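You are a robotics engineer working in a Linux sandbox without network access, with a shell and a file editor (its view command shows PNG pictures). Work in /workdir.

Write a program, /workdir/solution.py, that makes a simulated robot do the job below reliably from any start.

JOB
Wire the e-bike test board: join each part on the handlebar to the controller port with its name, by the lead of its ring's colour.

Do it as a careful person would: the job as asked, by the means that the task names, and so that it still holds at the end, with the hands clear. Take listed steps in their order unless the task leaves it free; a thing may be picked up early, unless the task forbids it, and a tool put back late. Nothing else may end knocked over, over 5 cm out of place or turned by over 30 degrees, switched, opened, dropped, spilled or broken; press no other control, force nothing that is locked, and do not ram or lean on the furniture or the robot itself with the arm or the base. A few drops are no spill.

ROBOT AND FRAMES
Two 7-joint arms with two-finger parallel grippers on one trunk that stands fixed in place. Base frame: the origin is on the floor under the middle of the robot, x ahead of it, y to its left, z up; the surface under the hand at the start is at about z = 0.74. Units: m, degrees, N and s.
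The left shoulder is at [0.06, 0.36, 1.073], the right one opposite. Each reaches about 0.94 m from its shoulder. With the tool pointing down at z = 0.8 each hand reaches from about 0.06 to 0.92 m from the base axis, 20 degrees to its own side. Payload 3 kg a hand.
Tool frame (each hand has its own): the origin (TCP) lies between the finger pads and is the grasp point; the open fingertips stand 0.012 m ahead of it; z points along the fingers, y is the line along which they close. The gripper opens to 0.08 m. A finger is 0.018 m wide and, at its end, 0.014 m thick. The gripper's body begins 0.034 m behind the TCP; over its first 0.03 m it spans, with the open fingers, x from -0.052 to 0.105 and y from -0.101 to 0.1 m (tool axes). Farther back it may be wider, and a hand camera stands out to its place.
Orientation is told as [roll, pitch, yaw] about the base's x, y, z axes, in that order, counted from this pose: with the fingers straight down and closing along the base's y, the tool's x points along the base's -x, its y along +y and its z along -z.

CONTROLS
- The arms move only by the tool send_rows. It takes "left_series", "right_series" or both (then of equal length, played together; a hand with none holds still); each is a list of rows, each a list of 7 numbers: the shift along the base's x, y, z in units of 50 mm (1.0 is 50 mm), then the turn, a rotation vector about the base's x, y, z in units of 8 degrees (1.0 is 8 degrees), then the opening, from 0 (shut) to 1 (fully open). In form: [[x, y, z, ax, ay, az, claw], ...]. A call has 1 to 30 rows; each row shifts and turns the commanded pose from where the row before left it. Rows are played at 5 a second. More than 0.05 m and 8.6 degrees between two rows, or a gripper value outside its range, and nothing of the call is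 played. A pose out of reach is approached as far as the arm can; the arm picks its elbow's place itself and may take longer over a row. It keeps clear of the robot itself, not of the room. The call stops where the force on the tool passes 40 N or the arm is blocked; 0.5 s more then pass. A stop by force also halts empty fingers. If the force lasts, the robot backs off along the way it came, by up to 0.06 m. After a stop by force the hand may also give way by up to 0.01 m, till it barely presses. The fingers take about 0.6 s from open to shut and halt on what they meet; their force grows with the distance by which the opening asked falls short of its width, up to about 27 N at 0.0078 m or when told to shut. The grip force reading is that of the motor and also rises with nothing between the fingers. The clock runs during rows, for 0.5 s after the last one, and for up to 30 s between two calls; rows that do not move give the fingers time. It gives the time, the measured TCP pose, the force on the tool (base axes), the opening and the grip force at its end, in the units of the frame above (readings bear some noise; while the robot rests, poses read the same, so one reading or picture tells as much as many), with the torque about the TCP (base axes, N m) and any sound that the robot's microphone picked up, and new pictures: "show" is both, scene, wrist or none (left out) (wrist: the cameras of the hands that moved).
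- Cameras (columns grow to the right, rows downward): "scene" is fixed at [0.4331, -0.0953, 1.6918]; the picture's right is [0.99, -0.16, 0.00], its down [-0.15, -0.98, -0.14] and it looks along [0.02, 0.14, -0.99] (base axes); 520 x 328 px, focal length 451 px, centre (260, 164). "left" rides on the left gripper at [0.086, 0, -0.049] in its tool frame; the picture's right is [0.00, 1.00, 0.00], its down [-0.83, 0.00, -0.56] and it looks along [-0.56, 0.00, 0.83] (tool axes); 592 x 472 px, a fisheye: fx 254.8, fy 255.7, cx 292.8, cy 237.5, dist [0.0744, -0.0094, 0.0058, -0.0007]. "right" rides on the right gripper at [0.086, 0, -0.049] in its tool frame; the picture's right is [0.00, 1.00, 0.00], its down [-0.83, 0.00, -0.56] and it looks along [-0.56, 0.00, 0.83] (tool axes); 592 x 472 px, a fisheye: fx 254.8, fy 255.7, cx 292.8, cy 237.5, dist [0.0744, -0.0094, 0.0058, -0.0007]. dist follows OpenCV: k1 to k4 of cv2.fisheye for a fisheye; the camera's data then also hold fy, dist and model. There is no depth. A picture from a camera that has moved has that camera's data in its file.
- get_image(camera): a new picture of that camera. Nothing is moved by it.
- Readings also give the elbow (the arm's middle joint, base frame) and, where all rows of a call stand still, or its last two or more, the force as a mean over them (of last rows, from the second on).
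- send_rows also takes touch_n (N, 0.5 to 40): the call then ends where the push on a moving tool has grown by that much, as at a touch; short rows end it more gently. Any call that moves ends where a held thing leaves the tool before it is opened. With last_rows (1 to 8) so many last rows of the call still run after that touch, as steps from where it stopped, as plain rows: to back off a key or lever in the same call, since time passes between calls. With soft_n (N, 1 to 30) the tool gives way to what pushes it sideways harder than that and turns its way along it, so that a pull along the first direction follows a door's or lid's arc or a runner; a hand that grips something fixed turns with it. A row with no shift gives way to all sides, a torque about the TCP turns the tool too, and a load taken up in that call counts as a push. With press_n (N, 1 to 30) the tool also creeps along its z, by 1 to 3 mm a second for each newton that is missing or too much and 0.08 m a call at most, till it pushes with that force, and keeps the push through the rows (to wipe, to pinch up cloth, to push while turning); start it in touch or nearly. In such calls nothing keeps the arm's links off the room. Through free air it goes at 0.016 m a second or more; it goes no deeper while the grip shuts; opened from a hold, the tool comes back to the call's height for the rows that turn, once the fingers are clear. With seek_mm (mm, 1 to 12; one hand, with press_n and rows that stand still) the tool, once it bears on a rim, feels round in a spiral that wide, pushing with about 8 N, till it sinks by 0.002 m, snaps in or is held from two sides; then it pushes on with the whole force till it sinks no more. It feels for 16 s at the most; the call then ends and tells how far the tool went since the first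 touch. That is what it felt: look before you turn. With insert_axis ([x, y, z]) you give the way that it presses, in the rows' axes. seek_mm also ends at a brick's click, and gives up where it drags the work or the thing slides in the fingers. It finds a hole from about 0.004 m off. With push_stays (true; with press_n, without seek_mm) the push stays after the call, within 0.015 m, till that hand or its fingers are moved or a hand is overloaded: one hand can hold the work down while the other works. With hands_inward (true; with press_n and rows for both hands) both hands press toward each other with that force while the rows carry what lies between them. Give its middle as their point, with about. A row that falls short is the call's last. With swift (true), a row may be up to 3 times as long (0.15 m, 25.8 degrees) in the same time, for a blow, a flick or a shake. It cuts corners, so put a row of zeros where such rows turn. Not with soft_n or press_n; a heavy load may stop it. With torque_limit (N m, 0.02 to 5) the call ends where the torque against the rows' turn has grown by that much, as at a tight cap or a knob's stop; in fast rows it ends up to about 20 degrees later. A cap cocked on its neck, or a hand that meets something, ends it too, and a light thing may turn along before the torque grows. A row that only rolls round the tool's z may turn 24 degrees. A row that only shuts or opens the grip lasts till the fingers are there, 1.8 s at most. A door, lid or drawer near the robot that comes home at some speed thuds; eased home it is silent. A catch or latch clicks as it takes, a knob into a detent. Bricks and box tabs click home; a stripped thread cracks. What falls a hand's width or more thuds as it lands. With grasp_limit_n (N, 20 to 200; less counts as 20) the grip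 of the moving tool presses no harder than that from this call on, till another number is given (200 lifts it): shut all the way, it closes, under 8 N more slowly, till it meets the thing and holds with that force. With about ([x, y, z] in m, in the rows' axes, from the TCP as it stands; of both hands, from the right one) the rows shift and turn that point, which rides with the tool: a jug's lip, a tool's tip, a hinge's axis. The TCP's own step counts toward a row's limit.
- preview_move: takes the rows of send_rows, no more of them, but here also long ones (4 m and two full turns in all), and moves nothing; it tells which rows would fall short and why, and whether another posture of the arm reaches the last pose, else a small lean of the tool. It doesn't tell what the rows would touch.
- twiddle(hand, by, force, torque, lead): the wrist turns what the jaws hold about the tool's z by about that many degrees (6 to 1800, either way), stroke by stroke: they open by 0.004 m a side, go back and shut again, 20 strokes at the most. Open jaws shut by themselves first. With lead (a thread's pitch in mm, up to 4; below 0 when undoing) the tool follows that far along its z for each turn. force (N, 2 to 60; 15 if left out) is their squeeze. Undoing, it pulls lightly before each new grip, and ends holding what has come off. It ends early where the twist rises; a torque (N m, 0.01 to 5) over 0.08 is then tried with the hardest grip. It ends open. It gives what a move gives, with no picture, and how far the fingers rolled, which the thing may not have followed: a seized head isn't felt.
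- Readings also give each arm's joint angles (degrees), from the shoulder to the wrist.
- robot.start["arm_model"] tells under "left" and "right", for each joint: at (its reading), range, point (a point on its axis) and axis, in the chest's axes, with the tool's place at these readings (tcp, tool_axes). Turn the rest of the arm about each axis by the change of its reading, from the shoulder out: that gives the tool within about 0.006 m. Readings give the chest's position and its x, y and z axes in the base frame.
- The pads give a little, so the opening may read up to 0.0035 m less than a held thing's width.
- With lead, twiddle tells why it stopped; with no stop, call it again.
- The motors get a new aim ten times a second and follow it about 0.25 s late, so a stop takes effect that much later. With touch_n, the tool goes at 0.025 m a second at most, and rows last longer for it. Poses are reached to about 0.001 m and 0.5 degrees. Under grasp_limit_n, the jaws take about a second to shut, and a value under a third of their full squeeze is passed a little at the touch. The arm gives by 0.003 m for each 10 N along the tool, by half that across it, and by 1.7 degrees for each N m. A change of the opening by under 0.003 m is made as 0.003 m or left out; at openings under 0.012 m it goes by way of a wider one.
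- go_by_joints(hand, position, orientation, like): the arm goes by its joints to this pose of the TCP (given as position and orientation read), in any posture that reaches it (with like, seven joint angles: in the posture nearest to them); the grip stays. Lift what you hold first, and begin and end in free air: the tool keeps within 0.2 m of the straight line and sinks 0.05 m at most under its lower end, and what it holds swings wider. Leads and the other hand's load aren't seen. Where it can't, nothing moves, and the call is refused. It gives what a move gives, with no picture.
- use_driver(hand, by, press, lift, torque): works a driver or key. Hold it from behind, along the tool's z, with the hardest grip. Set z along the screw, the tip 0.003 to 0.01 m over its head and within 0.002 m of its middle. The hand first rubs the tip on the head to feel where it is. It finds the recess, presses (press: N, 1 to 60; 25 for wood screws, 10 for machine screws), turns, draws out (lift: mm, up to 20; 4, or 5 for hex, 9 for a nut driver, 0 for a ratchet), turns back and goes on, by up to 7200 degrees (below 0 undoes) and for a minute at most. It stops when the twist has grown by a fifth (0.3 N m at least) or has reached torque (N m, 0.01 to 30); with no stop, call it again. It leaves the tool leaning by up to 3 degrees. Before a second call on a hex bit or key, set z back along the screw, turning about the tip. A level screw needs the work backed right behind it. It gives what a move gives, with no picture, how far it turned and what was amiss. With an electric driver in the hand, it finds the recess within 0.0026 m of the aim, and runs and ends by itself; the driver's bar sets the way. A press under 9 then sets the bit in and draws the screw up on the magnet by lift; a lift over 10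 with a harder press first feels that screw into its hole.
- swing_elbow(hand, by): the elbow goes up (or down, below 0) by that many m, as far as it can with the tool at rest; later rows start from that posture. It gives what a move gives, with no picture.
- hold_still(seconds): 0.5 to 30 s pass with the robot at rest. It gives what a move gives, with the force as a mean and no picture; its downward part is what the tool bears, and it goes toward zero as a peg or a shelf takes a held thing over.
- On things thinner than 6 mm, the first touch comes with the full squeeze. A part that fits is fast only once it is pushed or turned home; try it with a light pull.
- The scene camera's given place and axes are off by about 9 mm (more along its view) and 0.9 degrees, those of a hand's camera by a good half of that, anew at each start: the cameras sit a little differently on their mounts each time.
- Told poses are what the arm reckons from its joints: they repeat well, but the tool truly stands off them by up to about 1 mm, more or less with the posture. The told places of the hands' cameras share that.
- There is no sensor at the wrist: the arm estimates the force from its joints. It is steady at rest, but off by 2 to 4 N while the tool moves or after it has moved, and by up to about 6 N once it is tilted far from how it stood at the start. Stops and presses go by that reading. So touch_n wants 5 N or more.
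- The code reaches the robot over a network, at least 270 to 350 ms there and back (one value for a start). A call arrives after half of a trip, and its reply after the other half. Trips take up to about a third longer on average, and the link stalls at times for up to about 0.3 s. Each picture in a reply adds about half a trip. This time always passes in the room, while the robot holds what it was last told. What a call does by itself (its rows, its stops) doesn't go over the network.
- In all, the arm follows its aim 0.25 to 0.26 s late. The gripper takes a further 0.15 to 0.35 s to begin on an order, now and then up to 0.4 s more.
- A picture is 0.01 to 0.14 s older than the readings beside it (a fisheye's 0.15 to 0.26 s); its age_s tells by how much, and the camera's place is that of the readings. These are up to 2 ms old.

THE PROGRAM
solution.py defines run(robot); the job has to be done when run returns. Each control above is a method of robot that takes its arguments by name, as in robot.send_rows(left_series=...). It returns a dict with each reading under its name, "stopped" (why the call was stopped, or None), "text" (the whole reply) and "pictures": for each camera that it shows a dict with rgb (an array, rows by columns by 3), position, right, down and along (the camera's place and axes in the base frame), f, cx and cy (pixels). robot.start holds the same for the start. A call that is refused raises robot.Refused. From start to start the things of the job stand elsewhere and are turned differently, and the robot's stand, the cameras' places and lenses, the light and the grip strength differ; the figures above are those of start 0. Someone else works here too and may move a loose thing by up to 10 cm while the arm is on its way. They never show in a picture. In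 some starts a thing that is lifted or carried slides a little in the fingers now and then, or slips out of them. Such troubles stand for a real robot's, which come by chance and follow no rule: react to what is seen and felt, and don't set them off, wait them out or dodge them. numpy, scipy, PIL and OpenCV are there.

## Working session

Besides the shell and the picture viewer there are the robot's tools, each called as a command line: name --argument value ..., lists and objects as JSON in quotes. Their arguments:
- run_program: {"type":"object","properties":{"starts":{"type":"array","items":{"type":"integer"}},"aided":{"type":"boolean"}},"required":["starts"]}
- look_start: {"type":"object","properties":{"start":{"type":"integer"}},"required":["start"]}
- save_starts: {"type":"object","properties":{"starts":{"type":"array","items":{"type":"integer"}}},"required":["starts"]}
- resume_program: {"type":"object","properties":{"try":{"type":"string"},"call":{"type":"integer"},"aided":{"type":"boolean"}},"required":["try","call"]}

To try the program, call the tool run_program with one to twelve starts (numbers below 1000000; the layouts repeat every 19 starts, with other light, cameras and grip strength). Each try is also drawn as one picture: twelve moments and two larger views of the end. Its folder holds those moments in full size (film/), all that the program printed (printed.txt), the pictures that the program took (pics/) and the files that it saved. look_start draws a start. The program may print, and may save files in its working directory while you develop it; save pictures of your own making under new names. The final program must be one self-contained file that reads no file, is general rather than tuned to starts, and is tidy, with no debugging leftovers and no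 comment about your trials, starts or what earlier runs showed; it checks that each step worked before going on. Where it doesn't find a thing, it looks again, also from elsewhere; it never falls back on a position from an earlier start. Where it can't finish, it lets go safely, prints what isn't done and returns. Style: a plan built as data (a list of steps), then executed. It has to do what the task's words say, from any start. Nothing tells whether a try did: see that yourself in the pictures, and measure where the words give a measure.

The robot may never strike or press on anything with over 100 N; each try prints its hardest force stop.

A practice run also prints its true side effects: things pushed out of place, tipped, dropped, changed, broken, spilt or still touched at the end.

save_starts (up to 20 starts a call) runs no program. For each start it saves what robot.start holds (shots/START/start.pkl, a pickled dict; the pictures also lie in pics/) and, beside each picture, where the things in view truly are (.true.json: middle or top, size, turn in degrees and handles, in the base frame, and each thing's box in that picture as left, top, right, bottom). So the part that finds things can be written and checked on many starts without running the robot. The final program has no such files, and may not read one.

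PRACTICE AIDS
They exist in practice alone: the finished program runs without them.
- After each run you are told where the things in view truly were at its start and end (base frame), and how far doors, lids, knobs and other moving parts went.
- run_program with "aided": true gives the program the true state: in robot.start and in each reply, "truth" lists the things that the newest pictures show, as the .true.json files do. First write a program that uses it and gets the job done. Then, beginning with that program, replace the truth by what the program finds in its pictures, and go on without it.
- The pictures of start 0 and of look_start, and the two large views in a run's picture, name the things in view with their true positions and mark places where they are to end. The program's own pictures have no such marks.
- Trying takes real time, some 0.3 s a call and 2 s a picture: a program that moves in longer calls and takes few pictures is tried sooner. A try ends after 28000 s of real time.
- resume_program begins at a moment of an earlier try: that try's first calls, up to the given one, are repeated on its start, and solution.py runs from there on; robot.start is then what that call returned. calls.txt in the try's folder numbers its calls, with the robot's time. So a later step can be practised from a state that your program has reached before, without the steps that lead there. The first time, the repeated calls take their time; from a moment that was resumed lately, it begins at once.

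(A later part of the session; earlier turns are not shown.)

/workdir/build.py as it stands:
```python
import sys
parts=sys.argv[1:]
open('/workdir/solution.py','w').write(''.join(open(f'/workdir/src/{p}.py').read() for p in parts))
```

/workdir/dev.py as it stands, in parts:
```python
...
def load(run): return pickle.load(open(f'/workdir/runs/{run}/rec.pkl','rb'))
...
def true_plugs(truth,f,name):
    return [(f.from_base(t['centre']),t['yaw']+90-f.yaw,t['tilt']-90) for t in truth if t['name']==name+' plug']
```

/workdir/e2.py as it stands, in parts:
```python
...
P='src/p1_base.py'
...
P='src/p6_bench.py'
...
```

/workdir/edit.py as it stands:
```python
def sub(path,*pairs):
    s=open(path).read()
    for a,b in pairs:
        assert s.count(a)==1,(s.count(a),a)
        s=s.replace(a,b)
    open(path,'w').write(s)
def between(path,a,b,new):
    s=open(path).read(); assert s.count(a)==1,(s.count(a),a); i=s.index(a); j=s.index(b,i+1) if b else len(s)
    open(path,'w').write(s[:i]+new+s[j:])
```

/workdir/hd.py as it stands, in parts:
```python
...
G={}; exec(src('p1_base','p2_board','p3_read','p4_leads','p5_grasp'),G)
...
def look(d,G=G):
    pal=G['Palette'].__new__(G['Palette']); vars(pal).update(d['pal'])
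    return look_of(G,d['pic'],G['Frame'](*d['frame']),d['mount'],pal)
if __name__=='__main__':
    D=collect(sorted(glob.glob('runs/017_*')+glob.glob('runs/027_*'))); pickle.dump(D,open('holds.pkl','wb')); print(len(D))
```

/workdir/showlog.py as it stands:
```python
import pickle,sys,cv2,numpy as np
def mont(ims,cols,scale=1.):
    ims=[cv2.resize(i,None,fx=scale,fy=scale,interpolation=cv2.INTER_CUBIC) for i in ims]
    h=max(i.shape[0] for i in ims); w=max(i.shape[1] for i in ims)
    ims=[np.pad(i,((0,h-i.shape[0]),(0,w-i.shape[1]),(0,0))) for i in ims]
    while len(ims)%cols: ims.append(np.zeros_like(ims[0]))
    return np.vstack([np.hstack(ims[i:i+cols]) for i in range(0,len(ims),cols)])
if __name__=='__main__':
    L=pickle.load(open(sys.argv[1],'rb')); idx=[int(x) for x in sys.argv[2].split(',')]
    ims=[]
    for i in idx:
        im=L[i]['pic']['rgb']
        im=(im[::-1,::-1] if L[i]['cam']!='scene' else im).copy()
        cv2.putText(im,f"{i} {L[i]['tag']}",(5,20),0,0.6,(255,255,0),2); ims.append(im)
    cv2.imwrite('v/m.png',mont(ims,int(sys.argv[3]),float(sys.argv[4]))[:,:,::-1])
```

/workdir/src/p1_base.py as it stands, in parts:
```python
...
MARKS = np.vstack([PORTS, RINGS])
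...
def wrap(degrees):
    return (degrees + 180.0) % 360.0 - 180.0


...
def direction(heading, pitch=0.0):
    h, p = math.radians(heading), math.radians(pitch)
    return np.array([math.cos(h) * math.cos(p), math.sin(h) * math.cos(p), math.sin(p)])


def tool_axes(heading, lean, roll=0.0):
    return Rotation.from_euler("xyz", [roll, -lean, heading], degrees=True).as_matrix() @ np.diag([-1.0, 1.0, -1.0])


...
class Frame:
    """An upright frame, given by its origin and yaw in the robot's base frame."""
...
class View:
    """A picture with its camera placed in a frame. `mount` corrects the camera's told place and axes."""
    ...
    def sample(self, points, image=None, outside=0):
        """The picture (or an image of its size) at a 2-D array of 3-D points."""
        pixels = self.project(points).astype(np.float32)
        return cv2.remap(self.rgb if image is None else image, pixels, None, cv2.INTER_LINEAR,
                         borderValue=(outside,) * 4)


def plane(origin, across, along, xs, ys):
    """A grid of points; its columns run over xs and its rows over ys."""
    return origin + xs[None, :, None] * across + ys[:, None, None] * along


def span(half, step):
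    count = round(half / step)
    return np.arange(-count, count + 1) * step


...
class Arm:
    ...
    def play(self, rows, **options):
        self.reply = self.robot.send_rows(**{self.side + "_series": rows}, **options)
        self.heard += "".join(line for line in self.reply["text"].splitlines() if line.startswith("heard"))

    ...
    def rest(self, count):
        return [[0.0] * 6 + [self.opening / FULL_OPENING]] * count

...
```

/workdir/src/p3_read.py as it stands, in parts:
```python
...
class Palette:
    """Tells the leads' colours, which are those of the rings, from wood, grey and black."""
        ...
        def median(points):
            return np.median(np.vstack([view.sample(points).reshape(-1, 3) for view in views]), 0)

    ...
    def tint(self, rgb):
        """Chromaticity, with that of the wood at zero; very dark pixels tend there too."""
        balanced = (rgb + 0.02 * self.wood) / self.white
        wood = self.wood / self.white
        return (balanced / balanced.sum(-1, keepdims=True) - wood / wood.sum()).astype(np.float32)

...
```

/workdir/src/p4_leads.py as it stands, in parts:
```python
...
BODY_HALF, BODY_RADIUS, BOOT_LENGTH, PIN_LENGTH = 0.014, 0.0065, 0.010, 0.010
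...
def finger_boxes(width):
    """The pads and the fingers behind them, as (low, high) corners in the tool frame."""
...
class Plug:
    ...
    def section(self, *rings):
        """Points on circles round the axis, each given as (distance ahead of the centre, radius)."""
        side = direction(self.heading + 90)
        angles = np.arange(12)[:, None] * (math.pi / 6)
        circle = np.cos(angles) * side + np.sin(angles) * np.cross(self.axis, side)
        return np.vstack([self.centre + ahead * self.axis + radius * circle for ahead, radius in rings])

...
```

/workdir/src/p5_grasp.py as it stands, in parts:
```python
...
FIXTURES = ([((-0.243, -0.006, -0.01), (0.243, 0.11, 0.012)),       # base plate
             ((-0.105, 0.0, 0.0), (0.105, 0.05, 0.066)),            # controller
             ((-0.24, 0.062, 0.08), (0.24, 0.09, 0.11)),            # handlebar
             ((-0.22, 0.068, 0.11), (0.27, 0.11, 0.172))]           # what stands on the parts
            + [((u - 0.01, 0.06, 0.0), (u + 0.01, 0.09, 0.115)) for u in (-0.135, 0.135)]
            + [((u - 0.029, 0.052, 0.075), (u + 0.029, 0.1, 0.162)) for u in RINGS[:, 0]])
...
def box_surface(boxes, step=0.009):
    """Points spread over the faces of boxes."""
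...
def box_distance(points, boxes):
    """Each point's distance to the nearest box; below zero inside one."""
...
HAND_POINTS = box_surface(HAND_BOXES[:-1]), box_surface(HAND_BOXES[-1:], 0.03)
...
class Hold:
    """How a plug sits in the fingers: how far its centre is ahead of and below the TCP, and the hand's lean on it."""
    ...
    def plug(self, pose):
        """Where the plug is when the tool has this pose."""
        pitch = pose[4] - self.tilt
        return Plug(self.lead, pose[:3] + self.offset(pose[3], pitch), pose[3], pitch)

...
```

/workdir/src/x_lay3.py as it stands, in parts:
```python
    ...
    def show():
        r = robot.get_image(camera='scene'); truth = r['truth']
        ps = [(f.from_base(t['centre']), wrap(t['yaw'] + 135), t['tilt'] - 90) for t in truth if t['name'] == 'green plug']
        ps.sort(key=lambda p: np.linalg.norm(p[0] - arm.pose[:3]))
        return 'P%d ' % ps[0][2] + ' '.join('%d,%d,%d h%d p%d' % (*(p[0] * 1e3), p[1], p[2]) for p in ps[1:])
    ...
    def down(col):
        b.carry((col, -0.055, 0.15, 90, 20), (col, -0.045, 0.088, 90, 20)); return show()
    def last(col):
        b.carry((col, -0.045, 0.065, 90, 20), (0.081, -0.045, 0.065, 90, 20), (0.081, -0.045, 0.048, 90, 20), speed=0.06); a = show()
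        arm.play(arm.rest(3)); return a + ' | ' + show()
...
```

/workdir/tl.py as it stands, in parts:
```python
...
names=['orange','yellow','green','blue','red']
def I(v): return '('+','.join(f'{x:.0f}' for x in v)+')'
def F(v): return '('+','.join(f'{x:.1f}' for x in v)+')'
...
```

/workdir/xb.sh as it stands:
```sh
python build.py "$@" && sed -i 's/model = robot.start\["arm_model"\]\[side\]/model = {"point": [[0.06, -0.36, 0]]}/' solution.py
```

```bash
cd /workdir; python - <<'E'
from edit import *
between('src/x_lay3.py',"    print(down(0.065), '|', last(0.065))",None,"""    for i in range(3):
        arm.play(arm.rest(10)); print(show())
    print(down(0.065), '|', last(0.065))
""")
E
sh xb.sh p1_base p2_board p3_read p4_leads p5_grasp p6_bench x_lay3
```

```text
(no output)
```

resume_program --try "027_start110" --call 124 --aided true

```text
start 110: the program ran to its end; ended at 302 s after 12 calls; force stops 0; side effects: eb green lead b is still touched; eb blue lead is still touched; picture: runs/038_start110/film.png
truly, at the start (base frame, m): orange lead middle [0.529, -0.148, 0.744]; orange plug middle [0.418, -0.01, 0.746], turned 38.0 degrees; orange plug middle [0.648, -0.28, 0.746], turned -138.0 degrees; yellow lead middle [0.563, 0.007, 0.743]; yellow plug middle [0.432, 0.126, 0.746], turned 45.0 degrees; yellow plug middle [0.681, -0.122, 0.747], turned -145.0 degrees; green lead middle [0.464, -0.073, 0.743]; green plug middle [0.328, 0.039, 0.746], turned 45.0 degrees; green plug middle [0.606, -0.178, 0.746], turned -130.0 degrees; blue lead middle [0.556, -0.116, 0.743]; blue plug middle [0.438, 0.017, 0.746], turned 42.0 degrees; blue plug middle [0.675, -0.248, 0.746], turned -139.0 degrees; red lead middle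 [0.656, -0.083, 0.743]; red plug middle [0.538, 0.048, 0.747], turned 36.0 degrees; red plug middle [0.782, -0.208, 0.746], turned -135.0 degrees
truly, at the end (base frame, m): orange lead middle [0.482, 0.046, 0.81]; orange plug middle [0.5, 0.182, 0.835], turned -45.0 degrees; orange plug middle [0.57, 0.039, 0.78], turned -45.0 degrees; yellow lead middle [0.563, 0.007, 0.743]; yellow plug middle [0.432, 0.126, 0.746], turned 45.0 degrees; yellow plug middle [0.681, -0.122, 0.747], turned -145.0 degrees; green lead middle [0.621, -0.194, 0.75]; green plug middle [0.745, -0.292, 0.747], turned -111.0 degrees; green plug middle [0.637, -0.065, 0.78], turned -45.0 degrees; blue lead middle [0.605, -0.074, 0.775]; blue plug middle [0.702, -0.019, 0.834], turned -44.0 degrees; blue plug middle [0.598, 0.011, 0.78], turned -45.0 degrees; red lead middle [0.656, -0.083, 0.743]; red plug middle [0.538, 0.048, 0.747], turned 36.0 degrees; red plug middle [0.782, -0.208, 0.746], turned -135.0 degrees
P2 323,-121,6 h3 p0
P2 323,-121,6 h3 p0
P2 323,-121,6 h3 p0
P4 314,-126,6 h11 p0 | P4 317,-124,6 h24 p0 | P4 317,-124,6 h24 p0
```

```bash
cd /workdir; cat he.py; cat src/p3_read.py | sed -n 40,80p; cat dev.py
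```

```text
from hd import *
D=pickle.load(open('holds.pkl','rb'))
ims=[]
for d in D[::3]:
    L=look(d); h=G['Hold'](**d['hold']); P=h.plug(d['pose']); rear=P.centre-0.014*P.axis
    pts=plane(rear,U,-Z,span(0.009,0.00025),span(0.016,0.00025))
    im=L.sample(pts); im=np.clip(im*min(2.5,200/np.percentile(im.max(2),90)),0,255).astype(np.uint8)
    cv=np.repeat((L.sample(pts,L.covers[d['lead']])*255).astype(np.uint8)[...,None],3,2)
    im=np.hstack([im,cv]); cv2.putText(im,f"p{d['true'][2]:.0f}",(75,12),0,0.4,(0,255,255),1); ims.append(im)
cv2.imwrite('v/m.png',mont(ims[:80],10,1.0)[:,:,::-1])
    """Tells the leads' colours, which are those of the rings, from wood, grey and black."""
    HUES = {"red": 0, "orange": 25, "yellow": 50, "green": 130, "blue": 220, "purple": 290}

    def __init__(self, views):
        def median(points):
            return np.median(np.vstack([view.sample(points).reshape(-1, 3) for view in views]), 0)

        self.white = median(plane(0.026 * Z, U, Z, span(0.09, 0.002), span(0.006, 0.002)))
        self.wood = median(plane(-0.06 * N, U, N, span(0.12, 0.003), span(0.04, 0.003)))
        circle = 0.0095 * np.array([[math.cos(a), 0.0, math.sin(a)] for a in np.arange(0, 6.28, 0.2)])
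        rings = np.array([median((ring + circle)[None]) for ring in RINGS])
        self.tints = self.tint(rings)
        hues = cv2.cvtColor((rings / self.white).astype(np.float32)[None], cv2.COLOR_RGB2HSV)[0, :, 0]
        self.names = [min(self.HUES, key=lambda name: abs(wrap(self.HUES[name] - hue))) for hue in hues]

    def tint(self, rgb):
        """Chromaticity, with that of the wood at zero; very dark pixels tend there too."""
        balanced = (rgb + 0.02 * self.wood) / self.white
        wood = self.wood / self.white
        return (balanced / balanced.sum(-1, keepdims=True) - wood / wood.sum()).astype(np.float32)

    def classify(self, rgb):
        """For each lead an image of how much of each pixel it covers, and one of how black the pixel is."""
        smooth = cv2.GaussianBlur(rgb.astype(np.float32), (0, 0), 0.6)
        tint, grey = self.tint(smooth), self.tint(self.white)
        bases = np.clip(self.tints @ grey / (grey @ grey), 0, 1)[:, None] * grey
        nearness = tint @ unit(self.tints).T
        closest = nearness.argmax(2)
        brightness = smooth.max(2) / self.wood.max()
        lit, gloss = ramp(smooth.max(2), 14, 30), np.clip(brightness / 1.1, 1.0, 1.5)
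        covers = []
        for lead, (pure, base) in enumerate(zip(self.tints, bases)):
            share = (tint - base) @ (pure - base) / ((pure - base) @ (pure - base))
            covers.append((ramp(share * gloss, 0.2, 0.7) * (closest == lead) * lit).astype(np.float32))
        return covers, ramp(brightness, 0.75, 0.35).astype(np.float32)
import pickle,sys,time,glob
from showlog import mont
def src(*parts):
    return ''.join(open(f'/workdir/src/{p}.py').read() for p in parts)
def load(run): return pickle.load(open(f'/workdir/runs/{run}/rec.pkl','rb'))
def pics_of(calls,cam='right'):
    out=[]; last=None
    for name,kw,r,where in calls:
        if name=='get_image':
            if kw['camera']==cam: out.append(dict(r['pictures'][cam],truth=r.get('truth'),read=last,where=where))
        elif 't' in r: last=r
    return out
def look_of(G,p,f,m,pal):
    r=p['read']; o=r['right_orientation']
    return G['Look'](p,f,m,pal,f.from_base(r['right_position']),f.axes.T@G['tool_axes'](o[2],-o[1],o[0]),r['right_gripper_width'])
def true_plugs(truth,f,name):
    return [(f.from_base(t['centre']),t['yaw']+90-f.yaw,t['tilt']-90) for t in truth if t['name']==name+' plug']
```

```bash
cd /workdir; cat > he2.py <<'E'
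from hd import *
D=pickle.load(open('holds.pkl','rb'))
D=[d for d in D if d['socket']<5]
D.sort(key=lambda d:-abs(d['true'][2]))
sel=D[:16]+D[40::7][:16]
ims=[]
for d in sel:
    L=look(d); h=G['Hold'](**d['hold']); P=h.plug(d['pose']); rear=P.centre-0.014*P.axis
    step=0.000125
    pts=plane(rear,U,-Z,span(0.011,step),span(0.016,step))
    im=L.sample(pts); im=np.clip(im*min(2.5,200/np.percentile(im.max(2),90)),0,255).astype(np.uint8)
    T=G['Plug'](d['lead'],d['true'][0],d['true'][1] if abs(wrap(d['true'][1]-90))<90 else d['true'][1]+180,d['true'][2])
    for a,r in ((0.014,0.0065),(-0.014,0.0065),(-0.014,0.005),(-0.024,0.003)):
        q=T.section((a,r)); dr=q-L.position; q=L.position+dr*((rear-L.position)[1]/dr[:,1])[:,None]
        for x in q[[2,3,4,8,9,10,0,6]]: cv2.circle(im,(int(round((x[0]-rear[0]+0.011)/step)),int(round((rear[2]-x[2]+0.016)/step))),1,(255,0,255),-1)
    cv2.putText(im,f"p{d['true'][2]:.0f} {d['run'][9:]}",(5,14),0,0.5,(0,255,255),1); ims.append(im)
cv2.imwrite('v/m.png',mont(ims,8,1.0)[:,:,::-1])
E
python he2.py
```

```text
(no output)
```

View /workdir/v/m.png

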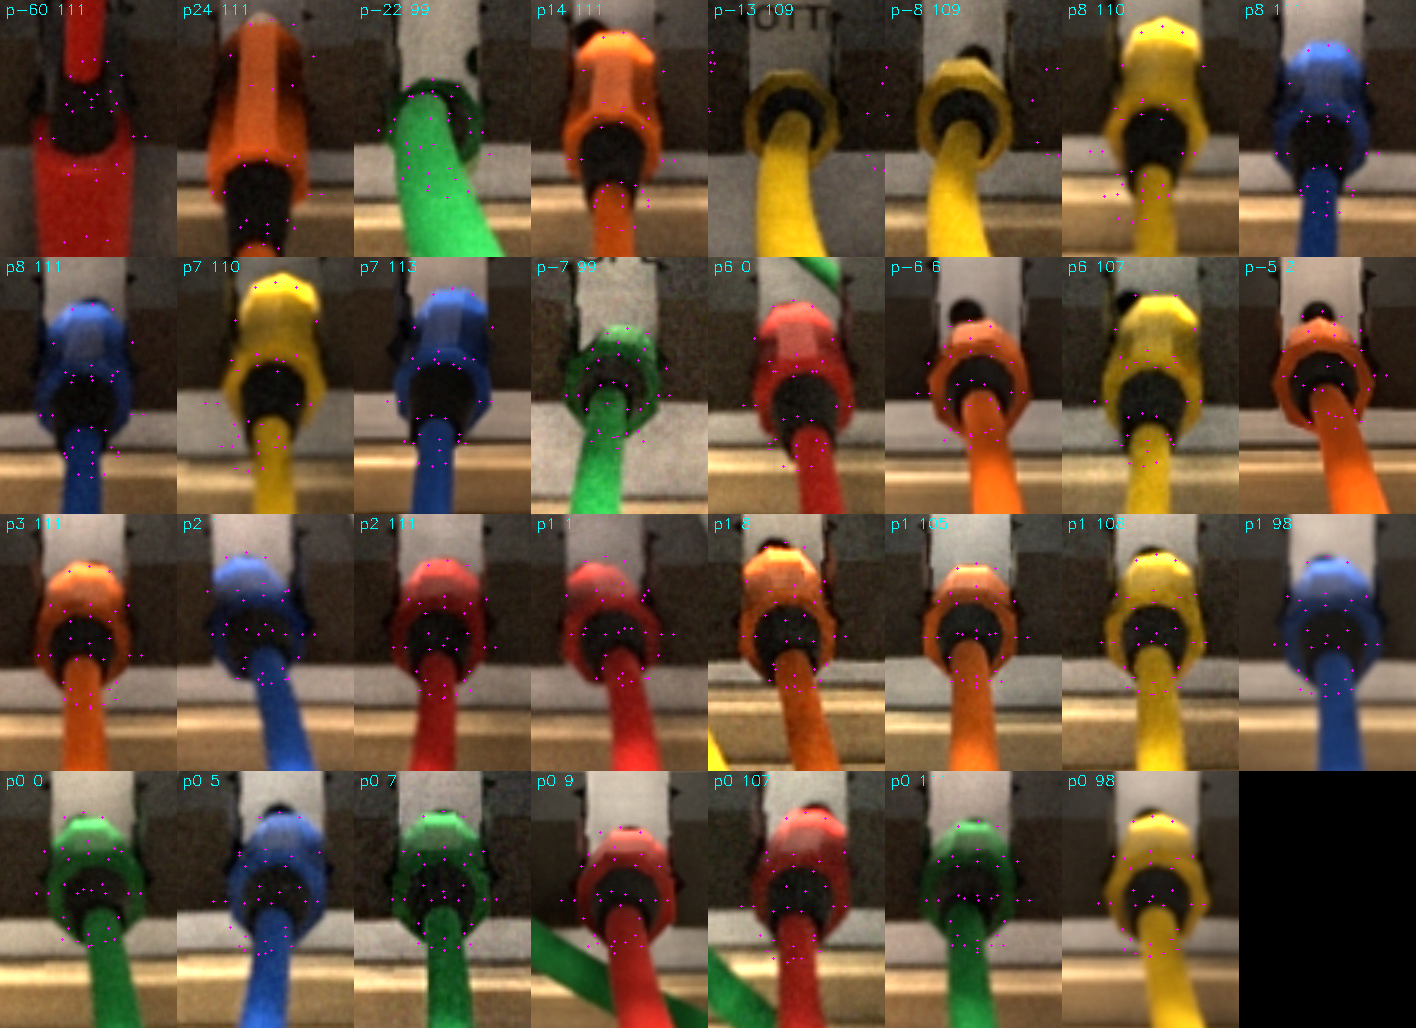

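```bash
cd /workdir; cat > t_hold.py <<'E'
from hd import *
globals().update({k:v for k,v in G.items() if not k.startswith('__')})
D=pickle.load(open('holds.pkl','rb'))
def measure(view,pal,lead,plug,dbg=False):
    """offset and pitch from edges along the centre line"""
    rear=plug.centre-BODY_HALF*plug.axis
    heights=span(0.026,0.0002)
    side=direction(plug.heading+90)
    rgb=view.sample(plane(rear,side,Z,span(0.0012,0.0004),heights)).mean(1)/pal.white
    grey=np.ones(3)/3
    pure=pal.tints[lead]-pal.tint(pal.white); pure/=pure@pure
    sat=(rgb/(rgb.sum(1,keepdims=True)+0.03))@pure
    sat=np.clip(sat,0,0.6)
    slope=ndimage.gaussian_filter1d(sat,2,order=1)
    lifts,pitches=np.meshgrid(span(0.009,0.0001),span(25,0.5))
    cam=view.position-rear; back=-cam@direction(plug.heading); camz=cam[2]
    def seen(ahead,radius):
        p=np.radians(plug.pitch+pitches)
        x=BODY_HALF+ahead*np.cos(p)-radius*np.sin(p); z=lifts+ahead*np.sin(p)+radius*np.cos(p)
        return camz+(z-camz)*back/(back+x)
    top=np.maximum(seen(0.013,0.0063),seen(-0.014,0.0063)); boot=seen(-0.014,0.0047); cable=seen(-0.024,0.0026)
    at=lambda z:np.interp(z,heights,slope)
    score=-at(top)+at(boot)-0.5*at(cable)
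    k=np.unravel_index(score.argmax(),score.shape)
    return lifts[k],pitches[k],score[k]
if __name__=='__main__':
    R=[]
    for d in D:
        if d['socket']>=5: continue
        pal=Palette.__new__(Palette); vars(pal).update(d['pal'])
        V=View(d['pic'],Frame(*d['frame']),d['mount']); P=Hold(**d['hold']).plug(d['pose'])
        l,p,s=measure(V,pal,d['lead'],P)
        t=d['true']; R.append((d['run'],d['i'],d['lead'],l*1e3,(t[0][2]-P.centre[2])*1e3,P.pitch+p,t[2],s,(t[0][1]-P.centre[1])*1e3))
    A=np.array([r[3:] for r in R]); ez=A[:,0]-A[:,1]; ep=A[:,2]-A[:,3]
    print(len(A),'z',np.percentile(ez,[2,16,50,84,98]),'p',np.percentile(ep,[2,16,50,84,98]),'score',np.percentile(A[:,4],[0,2,16,50])*100)
    for lead in range(5):
        m=np.array([r[2]==lead for r in R]); print(lead,np.median(ez[m]),np.median(ep[m]),ep[m].std())
    for r,a,b in zip(R,ez,ep):
        if abs(a-np.median(ez))>1.5 or abs(b-np.median(ep))>2.2 or abs(r[6])>5: print(r[:3],F(r[3:7]),f'{r[7]:.3f} dn{r[8]:.1f}')
E
python t_hold.py; cat > t_lean.py <<'E'
from hd import *
globals().update({k:v for k,v in G.items() if not k.startswith('__')})
for s in (0,2,4,5,7):
  for ahead in (0.006,0.009):
    out=[]
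    for lean in (0,4,8,12,16,20,24,28):
        pose=Hold(0,ahead,0.0087,lean).pose(MARKS[s]-0.014*N,90); ax=tool_axes(*pose[3:])
        body=pose[:3]+np.vstack(HAND_POINTS)@ax.T; fing=pose[:3]+box_surface(finger_boxes(0.02))@ax.T
        out.append(f'{lean}:{box_distance(body,FIXTURES).min()*1e3:.0f}/{box_distance(fing,FIXTURES).min()*1e3:.0f}')
    print(s,ahead,*out)
E
python t_lean.py
```

```text
142 z [-3.7 -1.  -0.2  0.6  1.1] p [-7.2  1.6  3.5  4.7  5.8] score [ 9.4 13.6 16.9 18.8]
0 -0.22143703644433654 3.8999999999999986 3.310468668312254
1 -0.31617221752161007 4.332466780830607 1.0835517042711749
2 -0.23961081318105104 2.0 2.634532406103774
3 0.0012276067577464689 2.6000000000000014 1.665495492727283
4 -0.06400106198522798 3.700000000000001 12.107901084025313
('017_start0', 75, 0) (-0.4,-0.2,5.8,0.0) 0.191 dn-0.6
('017_start0', 301, 4) (-1.6,-0.8,8.8,3.0) 0.199 dn-1.7
('017_start0', 306, 4) (-1.5,-0.7,10.0,6.0) 0.184 dn-1.6
('017_start1', 30, 2) (0.4,1.4,1.1,1.0) 0.156 dn1.5
('017_start1', 223, 4) (-2.9,1.0,-6.0,1.0) 0.157 dn1.2
('017_start1', 228, 4) (-3.2,-0.1,-6.6,0.0) 0.182 dn1.0
('017_start5', 75, 3) (-2.2,-0.1,-3.9,0.0) 0.153 dn-0.7
('017_start5', 223, 4) (-3.5,0.5,-8.3,0.0) 0.133 dn-0.4
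('017_start6', 80, 0) (-2.0,-1.9,-0.3,-6.0) 0.179 dn-2.1
('017_start7', 30, 2) (0.1,-0.1,1.1,0.0) 0.189 dn0.3
('017_start9', 30, 2) (-0.6,-0.4,1.1,0.0) 0.179 dn-1.6
('017_start9', 81, 2) (-1.0,0.7,-4.4,-2.0) 0.185 dn0.1
('017_start9', 212, 2) (0.1,0.9,-0.1,-1.0) 0.177 dn0.6
('027_start102', 141, 0) (0.5,0.3,7.0,1.0) 0.198 dn0.1
('027_start105', 241, 2) (0.3,-0.1,1.0,1.0) 0.178 dn0.4
('027_start106', 484, 4) (-1.7,-0.5,0.8,1.0) 0.152 dn-1.8
('027_start107', 56, 1) (-1.0,-0.1,9.6,6.0) 0.190 dn-1.5
('027_start109', 209, 1) (-3.2,-1.7,-11.0,-13.0) 0.185 dn-0.3
('027_start109', 214, 1) (-1.3,-1.0,-1.6,-8.0) 0.193 dn-0.3
('027_start110', 127, 2) (-4.0,-0.4,-9.4,0.0) 0.169 dn-0.2
('027_start110', 246, 1) (0.2,-0.8,12.2,8.0) 0.186 dn-1.0
('027_start110', 252, 1) (0.3,-0.5,12.6,7.0) 0.187 dn-0.6
('027_start111', 30, 2) (0.0,-0.3,1.1,0.0) 0.199 dn0.6
('027_start111', 92, 0) (-0.1,-0.2,19.0,14.0) 0.168 dn-1.5
('027_start111', 99, 0) (-7.0,0.1,10.7,24.0) 0.137 dn-5.6
('027_start111', 134, 3) (-0.7,-1.5,11.4,8.0) 0.186 dn1.0
('027_start111', 139, 3) (-1.1,-1.8,11.5,8.0) 0.202 dn0.5
('027_start111', 258, 1) (0.5,-0.8,4.5,0.0) 0.192 dn1.1
('027_start111', 374, 4) (1.1,-6.7,-5.5,-5.0) 0.225 dn-1.7
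('027_start111', 381, 4) (3.3,-12.3,11.4,-60.0) 0.113 dn-7.9
('027_start113', 134, 3) (-0.1,-0.2,9.2,7.0) 0.197 dn-0.0
('027_start98', 79, 0) (-1.0,-0.6,7.8,2.0) 0.200 dn-0.8
('027_start99', 37, 2) (-2.8,-3.0,-5.8,-7.0) 0.167 dn0.4
('027_start99', 42, 2) (-6.5,-5.7,-24.7,-22.0) 0.094 dn-1.2
('027_start99', 463, 2) (-0.1,0.4,0.0,-1.0) 0.200 dn-0.2
0 0.006 0:17/10 4:18/10 8:20/9 12:21/9 16:23/8 20:25/7 24:26/7 28:28/6
0 0.009 0:17/13 4:18/13 8:20/12 12:22/12 16:24/11 20:26/10 24:28/10 28:30/9
2 0.006 0:17/10 4:18/10 8:20/9 12:21/9 16:23/8 20:25/7 24:26/7 28:28/6
2 0.009 0:17/13 4:18/13 8:20/12 12:22/12 16:24/11 20:26/10 24:28/10 28:30/9
4 0.006 0:17/10 4:18/10 8:20/9 12:21/9 16:23/8 20:25/7 24:26/7 28:28/6
4 0.009 0:17/13 4:18/13 8:20/12 12:22/12 16:24/11 20:26/10 24:28/10 28:30/9
5 0.006 0:-16/9 4:-13/10 8:-9/9 12:-6/8 16:-4/8 20:0/7 24:2/7 28:4/6
5 0.009 0:-13/12 4:-10/13 8:-8/12 12:-4/11 16:-2/11 20:0/10 24:2/10 28:6/9
7 0.006 0:-16/9 4:-13/10 8:-9/9 12:-6/8 16:-4/8 20:0/7 24:2/7 28:4/6
7 0.009 0:-13/12 4:-10/13 8:-8/12 12:-4/11 16:-2/11 20:0/10 24:2/10 28:6/9
```

```bash
cd /workdir; cat > he3.py <<'E'
from hd import *
D=pickle.load(open('holds.pkl','rb'))
want=[tuple(a.split(':')) for a in sys.argv[1:]]
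sel=[d for d in D if (d['run'][9:],str(d['i'])) in want]
ims=[]
for d in sel:
    L=look(d); h=G['Hold'](**d['hold']); P=h.plug(d['pose']); rear=P.centre-0.014*P.axis
    step=0.000125
    pts=plane(rear,U,-Z,span(0.011,step),span(0.02,step))
    im=L.sample(pts); im=np.clip(im*min(2.5,200/np.percentile(im.max(2),90)),0,255).astype(np.uint8)
    cv2.putText(im,f"p{d['true'][2]:.0f} {d['run'][9:]}:{d['i']}",(5,14),0,0.5,(0,255,255),1); ims.append(im)
cv2.imwrite('v/m.png',mont(ims,8,1.0)[:,:,::-1])
E
python he3.py 1:223 5:75 5:223 110:127 106:484 111:374 9:81 102:141
```

```text
(no output)
```

View /workdir/v/m.png

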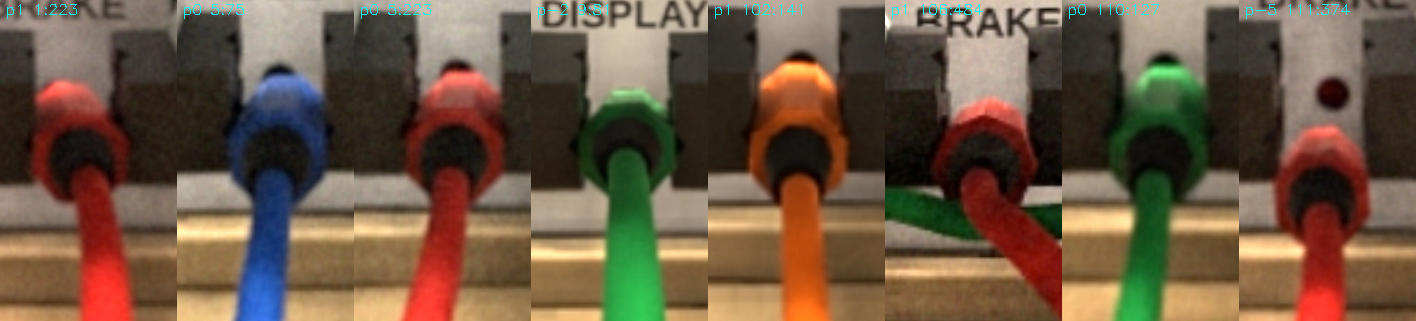

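```bash
cd /workdir; python - <<'E'
from edit import *
sub('t_hold.py',("""    sat=(rgb/(rgb.sum(1,keepdims=True)+0.03))@pure
    sat=np.clip(sat,0,0.6)
    slope=ndimage.gaussian_filter1d(sat,2,order=1)
""","""    chroma=(rgb@pure).clip(0)
    slope=ndimage.gaussian_filter1d(chroma,2,order=1)/(ndimage.maximum_filter1d(chroma,15)+0.12*chroma.max())
"""))
E
python t_hold.py
```

```text
142 z [-1.9 -0.9 -0.2  0.5  1.1] p [-25.2   0.5   1.    1.6   2.3] score [ 9.4 19.1 22.6 24.1]
0 -0.1728018480722554 0.9000000000000004 9.597280034494444
1 -0.30278540200350407 1.0999999999999996 0.49240531995528514
2 -0.25575016590037514 1.1000000000000014 6.785851196172759
3 -0.09877239324225356 0.8999999999999986 5.320907863465913
4 -0.17997435546940127 1.3000000000000007 14.604486379875802
('017_start0', 306, 4) (-1.3,-0.7,7.5,6.0) 0.245 dn-1.6
('017_start6', 80, 0) (-2.2,-1.9,-4.3,-6.0) 0.226 dn-2.1
('027_start105', 142, 3) (-2.6,0.3,-25.0,0.0) 0.246 dn0.6
('027_start105', 241, 2) (-2.2,-0.1,-25.0,1.0) 0.258 dn0.4
('027_start105', 398, 4) (-2.1,0.4,-24.9,1.0) 0.283 dn0.9
('027_start107', 56, 1) (-1.0,-0.1,6.6,6.0) 0.239 dn-1.5
('027_start109', 209, 1) (-3.0,-1.7,-12.5,-13.0) 0.210 dn-0.3
('027_start109', 214, 1) (-1.8,-1.0,-7.1,-8.0) 0.204 dn-0.3
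('027_start110', 246, 1) (0.1,-0.8,8.7,8.0) 0.216 dn-1.0
('027_start110', 252, 1) (0.3,-0.5,7.6,7.0) 0.225 dn-0.6
('027_start111', 30, 2) (-2.2,-0.3,-24.9,0.0) 0.250 dn0.6
('027_start111', 92, 0) (0.0,-0.2,15.0,14.0) 0.224 dn-1.5
('027_start111', 99, 0) (0.3,0.1,-28.3,24.0) 0.143 dn-5.6
('027_start111', 134, 3) (-0.7,-1.5,8.9,8.0) 0.237 dn1.0
('027_start111', 139, 3) (-1.2,-1.8,8.5,8.0) 0.235 dn0.5
('027_start111', 381, 4) (6.8,-12.3,22.4,-60.0) 0.132 dn-7.9
('027_start113', 134, 3) (-0.1,-0.2,7.2,7.0) 0.253 dn-0.0
('027_start99', 37, 2) (-2.6,-3.0,-5.8,-7.0) 0.253 dn0.4
('027_start99', 42, 2) (-4.5,-5.7,-18.2,-22.0) 0.094 dn-1.2
```

```bash
cd /workdir; python - <<'E'
from edit import *
sub('t_hold.py',("span(25,0.5))","np.arange(-14,28,0.5)-plug.pitch)"),
("top=np.maximum(seen(0.013,0.0063),seen(-0.014,0.0063)); boot=seen(-0.014,0.0047); cable=seen(-0.024,0.0026)","top=np.maximum(seen(0.014,0.0065),seen(-0.014,0.0065)); boot=seen(-0.014,0.0047); cable=seen(-0.024,0.0026)"))
E
python t_hold.py; sed -i "s/if d\['socket'\]>=5: continue/if (d['socket']>=5)!=(len(sys.argv)>1): continue/" t_hold.py; python t_hold.py r | head -40
```

```text
142 z [-1.5 -1.  -0.4  0.3  1. ] p [-0.5  0.   0.5  1.   1.5] score [ 8.1 20.3 22.5 23.8]
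0 -0.5166471573740412 0.0 0.6574360974438672
1 -0.5086838756387081 0.5 0.5536992326495372
2 -0.41630921192171055 0.5 1.4538071712988132
3 -0.3336294098992901 0.0 0.5482400092573256
4 -0.3779926380836527 0.5 14.639475062440123
('017_start0', 306, 4) (-1.7,-0.7,6.5,6.0) 0.243 dn-1.6
('017_start6', 80, 0) (-2.4,-1.9,-4.5,-6.0) 0.224 dn-2.1
('027_start107', 56, 1) (-1.3,-0.1,6.0,6.0) 0.238 dn-1.5
('027_start109', 209, 1) (-3.0,-1.7,-12.5,-13.0) 0.210 dn-0.3
('027_start109', 214, 1) (-1.9,-1.0,-7.5,-8.0) 0.204 dn-0.3
('027_start110', 246, 1) (-0.2,-0.8,7.5,8.0) 0.216 dn-1.0
('027_start110', 252, 1) (-0.1,-0.5,6.5,7.0) 0.225 dn-0.6
('027_start111', 92, 0) (-0.4,-0.2,14.0,14.0) 0.223 dn-1.5
('027_start111', 99, 0) (-2.2,0.1,25.5,24.0) 0.222 dn-5.6
('027_start111', 134, 3) (-1.0,-1.5,8.0,8.0) 0.235 dn1.0
('027_start111', 139, 3) (-1.5,-1.8,7.5,8.0) 0.233 dn0.5
('027_start111', 381, 4) (8.1,-12.3,27.0,-60.0) 0.141 dn-7.9
('027_start113', 134, 3) (-0.4,-0.2,6.5,7.0) 0.249 dn-0.0
('027_start99', 37, 2) (-2.7,-3.0,-6.0,-7.0) 0.251 dn0.4
('027_start99', 42, 2) (-3.5,-5.7,-14.0,-22.0) 0.081 dn-1.2
117 z [-6.4  0.3  2.3  4.4  6.5] p [-5.8 -0.5  7.  10.  11.3] score [14.5 16.9 19.4 21.2]
0 2.2225963304208083 7.75 4.819468095887006
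1 2.2101095151608634 6.0 14.296848003171496
2 2.428424212258033 7.25 5.314232910643965
3 2.665433559371053 8.25 4.981465647778774
4 2.0762906278337177 3.0 5.039593237554
('017_start0', 51, 2) (2.3,0.3,10.0,0.0) 0.214 dn-0.3
('017_start0', 140, 3) (2.3,1.3,11.0,1.0) 0.209 dn-0.7
('017_start0', 200, 1) (2.7,1.3,10.5,0.0) 0.202 dn-1.0
('017_start0', 327, 4) (2.3,1.0,11.0,0.0) 0.200 dn-0.9
('017_start1', 95, 0) (2.0,0.5,4.5,0.0) 0.186 dn0.6
('017_start1', 140, 3) (-9.0,0.5,15.0,0.0) 0.191 dn0.7
('017_start2', 51, 2) (3.4,0.3,-2.0,0.0) 0.238 dn1.3
('017_start2', 184, 0) (2.1,0.5,9.5,0.0) 0.210 dn1.0
('017_start2', 243, 1) (2.5,1.1,10.0,0.0) 0.227 dn1.1
('017_start2', 288, 4) (1.6,1.0,11.5,6.0) 0.239 dn1.7
('017_start5', 96, 3) (2.4,1.2,11.0,1.0) 0.184 dn-1.1
('017_start5', 140, 0) (2.2,0.4,10.5,0.0) 0.168 dn-0.6
('017_start5', 244, 4) (2.1,-0.1,9.5,0.0) 0.194 dn-0.5
('017_start6', 51, 2) (2.6,-0.3,11.0,1.0) 0.205 dn-1.5
('017_start6', 116, 0) (5.4,-0.6,1.5,1.0) 0.227 dn-1.2
('017_start6', 160, 3) (2.0,-0.9,10.5,1.0) 0.203 dn-0.6
('017_start6', 264, 4) (4.4,-0.3,-2.0,0.0) 0.195 dn-0.4
('017_start7', 50, 2) (4.4,0.6,-3.5,1.0) 0.218 dn0.4
('017_start7', 255, 1) (5.1,-0.3,0.0,0.0) 0.229 dn0.6
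('017_start7', 334, 0) (5.5,0.8,0.5,0.0) 0.233 dn0.1
('017_start7', 394, 4) (-0.5,0.3,0.5,0.0) 0.230 dn0.7
('017_start8', 160, 0) (2.0,0.0,11.5,2.0) 0.189 dn2.4
('017_start8', 221, 2) (-0.2,1.2,-0.5,0.0) 0.212 dn1.6
('017_start8', 266, 3) (0.0,1.0,0.5,0.0) 0.245 dn2.0
('017_start8', 311, 4) (-0.2,1.1,-0.5,0.0) 0.212 dn1.7
('017_start9', 338, 4) (2.5,0.0,9.0,-1.0) 0.214 dn-0.9
('027_start102', 52, 2) (0.3,1.0,1.0,1.0) 0.228 dn0.7
('027_start102', 100, 3) (6.5,1.2,-0.5,0.0) 0.243 dn0.8
('027_start102', 164, 0) (0.1,0.6,0.0,0.0) 0.216 dn-0.2
('027_start102', 291, 4) (-0.7,0.1,0.5,0.0) 0.230 dn0.2
('027_start105', 117, 1) (3.4,0.1,0.5,0.0) 0.232 dn0.3
('027_start105', 358, 0) (2.4,-0.3,10.0,0.0) 0.234 dn0.3
('027_start106', 53, 2) (4.9,0.6,-4.0,2.0) 0.222 dn-0.2
('027_start106', 131, 0) (2.4,1.0,10.5,0.0) 0.191 dn-0.8
```

```bash
cd /workdir; cat > st5.py <<'E'
from tl import *
import glob
for run in sys.argv[1:]:
    run=run.replace('runs/','')
    st,calls,notes=load(run)
    fr=[n for n in notes if n[1]=='scene']; f=Frame(*fr[-1][3])
    hist={}; 
    for n in notes:
        i,k=n[:2]
        if k=='seat':
            c=next(c for c in calls[:i][::-1] if c[0]=='get_image')
            ts=true_plugs(c[2]['truth'],f,names[n[2]])
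            if not ts: continue
            t=min(ts,key=lambda t:np.linalg.norm(t[0]-MARKS[n[3]]))
            hist.setdefault(n[3],[]).append((i,(t[0]-MARKS[n[3]])[1]*1e3+14,n[5][1]*1e3,n[6]))
    base=np.median([h[1] for v in hist.values() for h in v])
    pops=[i for i,c in enumerate(calls) if 'heard' in c[2]['text'] and 'pop' in c[2]['text']]
    print(run,'base',round(base,1),'pops',pops)
    for s,v in sorted(hist.items()):
        if any(0.9<abs(h[1]-base)<12 for h in v): print('   ',s,' '.join(f'#{h[0]}:{h[1]-base:.1f}/{h[2]:.1f}' for h in v))
E
python st5.py runs/017_* runs/027_* | cut -c1-400
```

```text
017_start0 base -0.3 pops [291]
    7 #64:-0.7/2.3 #88:-0.7/2.1 #108:-0.7/2.1 #132:0.0/2.0 #153:0.0/2.2 #169:0.0/2.2 #192:-0.7/2.3 #213:-0.7/2.0 #237:0.0/2.1 #245:0.0/2.4 #253:0.0/2.4 #262:0.0/1.9 #275:-0.7/1.5 #288:-1.4/1.6 #319:-1.4/1.4 #340:-1.4/1.4
017_start1 base -0.1 pops []
017_start2 base 0.9 pops []
017_start5 base 0.2 pops []
017_start6 base 0.1 pops []
017_start7 base 0.8 pops []
    9 #406:-1.3/1.9
017_start8 base 1.1 pops []
017_start9 base 0.4 pops [71, 202]
    5 #225:-0.9/0.8 #246:-0.9/1.3 #262:-0.9/0.7 #285:-0.9/1.1 #306:-0.9/1.3 #330:-0.9/1.2 #351:-0.9/0.7
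027_start102 base 0.2 pops []
027_start105 base -1.2 pops []
027_start106 base 0.8 pops [262, 264, 405, 475]
    7 #68:-0.6/2.0 #93:-0.6/2.3 #107:-0.6/1.9 #123:-0.6/1.7 #146:-0.6/2.2 #172:0.1/1.8 #195:0.1/1.8 #221:0.1/1.8 #229:0.1/2.5 #237:0.1/2.2 #246:0.1/2.0 #259:-1.3/1.4 #287:-237.6/16.8 #310:-237.6/17.1 #322:-237.6/16.3 #330:-237.6/17.8 #400:-0.6/1.9 #416:-0.6/1.8 #441:0.1/1.8 #464:0.1/2.1 #472:0.1/2.3 #499:0.1/1.9 #521:0.1/1.8
    9 #310:-0.3/2.2 #322:-1.7/1.1 #330:-1.7/3.7 #346:-1.7/0.9 #371:-1.7/1.0 #400:-1.7/1.0 #416:-2.4/0.7 #441:-3.1/0.6 #464:-3.1/0.5 #472:-3.1/0.5 #521:-0.3/2.0
027_start107 base -0.6 pops []
    9 #242:-1.0/1.8 #258:-1.7/1.4 #284:-1.7/1.6 #307:-1.7/1.8
027_start108 base -0.1 pops []
027_start109 base -0.4 pops [229]
    5 #124:-0.7/1.6 #151:-0.7/1.4 #175:-0.7/1.8 #191:-0.7/1.2 #239:-3.6/-1.7 #247:-3.6/-0.0 #263:-3.6/-1.2 #279:-3.6/-2.2 #296:-3.6/-2.1 #316:-3.6/-2.2 #337:-3.6/-1.6 #354:-3.6/-2.3 #378:-3.6/-2.4 #402:-3.6/-2.3 #427:-3.6/-1.9 #449:-3.6/-2.2
    7 #70:-0.7/1.0 #96:-0.7/1.2 #124:-0.7/1.4 #151:-0.7/1.3 #175:-0.7/1.3 #191:-0.7/1.5 #239:-0.7/1.5 #247:-0.7/2.0 #263:-0.7/1.7 #279:-2.1/0.8 #296:-2.8/0.4 #316:-2.8/-0.1 #337:-2.8/-2.3 #354:-2.8/-2.6 #378:-2.8/-0.0 #402:-2.8/-3.0 #427:-2.8/-0.2 #449:-2.8/-2.1
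027_start110 base -0.6 pops [171]
027_start111 base -0.5 pops [471]
    7 #74:-0.6/2.2 #123:-0.6/2.0 #152:-0.6/1.8 #176:-0.6/1.9 #208:-0.6/1.9 #231:-0.6/2.2 #247:-0.6/1.9 #273:-0.6/2.0 #296:-0.6/2.0 #312:-0.6/2.0 #358:-0.6/2.1 #405:-0.6/1.7 #430:-0.6/2.0 #438:-0.6/2.6 #446:-0.6/1.8 #455:-0.6/1.7 #468:-0.6/1.5 #486:-3.4/-0.0 #511:-3.4/0.5 #519:-3.4/1.4 #527:-3.4/0.3 #536:-3.4/0.6
027_start112 base 0.5 pops []
027_start113 base -0.0 pops []
027_start98 base 0.5 pops [170]
027_start99 base -0.8 pops [362, 453]
    0 #223:-0.8/-2.1 #262:-0.8/-2.2 #280:-0.8/-2.2 #309:-1.5/-1.9 #334:-1.5/-1.8 #342:-1.5/-1.2 #350:-1.5/-1.9 #359:-1.5/-1.9 #388:-1.5/-2.0 #396:-1.5/-1.0 #404:-1.5/-1.9 #413:-1.5/-1.9 #437:-1.5/-1.8 #477:-1.5/-1.8 #499:-1.5/-2.0
```

```bash
cd /workdir; cat > t_tail.py <<'E'
from hd import *
globals().update({k:v for k,v in G.items() if not k.startswith('__')})
D=pickle.load(open('holds.pkl','rb'))
ims=[];R=[]
for d in D:
    if d['socket']>=5: continue
    ts=sorted(true_plugs(d['pic']['truth'],Frame(*d['frame']),names[d['lead']]),key=lambda t:np.linalg.norm(t[0]-d['pose'][:3]))
    if len(ts)<2: continue
    L=look(d); tail=ts[1][0]-d['pose'][:3]*(1,0,0)
    us=span(0.1,0.002); ns=np.arange(-0.17,-0.135,0.002)
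    cov=L.sample(plane(d['pose'][0]*U+0.003*Z,U,N,us,ns),L.covers[d['lead']])
    m=(cov*us).sum()/max(cov.sum(),1e-6)
    R.append((m*1e3,cov.sum(),tail*1e3,d['run'],d['i']))
R.sort(key=lambda r:r[0])
for r in R:
    if r[0]<25 or r[2][2]<0 or r[1]<30: print(f'{r[0]:.0f} {r[1]:.0f}',I(r[2]),r[3],r[4])
print(np.percentile([r[0] for r in R],[20,50,80]))
E
python t_tail.py
```

```text
Traceback (most recent call last):
  File "/workdir/t_tail.py", line 7, in <module>
    ts=sorted(true_plugs(d['pic']['truth'],Frame(*d['frame']),names[d['lead']]),key=lambda t:np.linalg.norm(t[0]-d['pose'][:3]))
                         ~~~~~~~~^^^^^^^^^
KeyError: 'truth'
```

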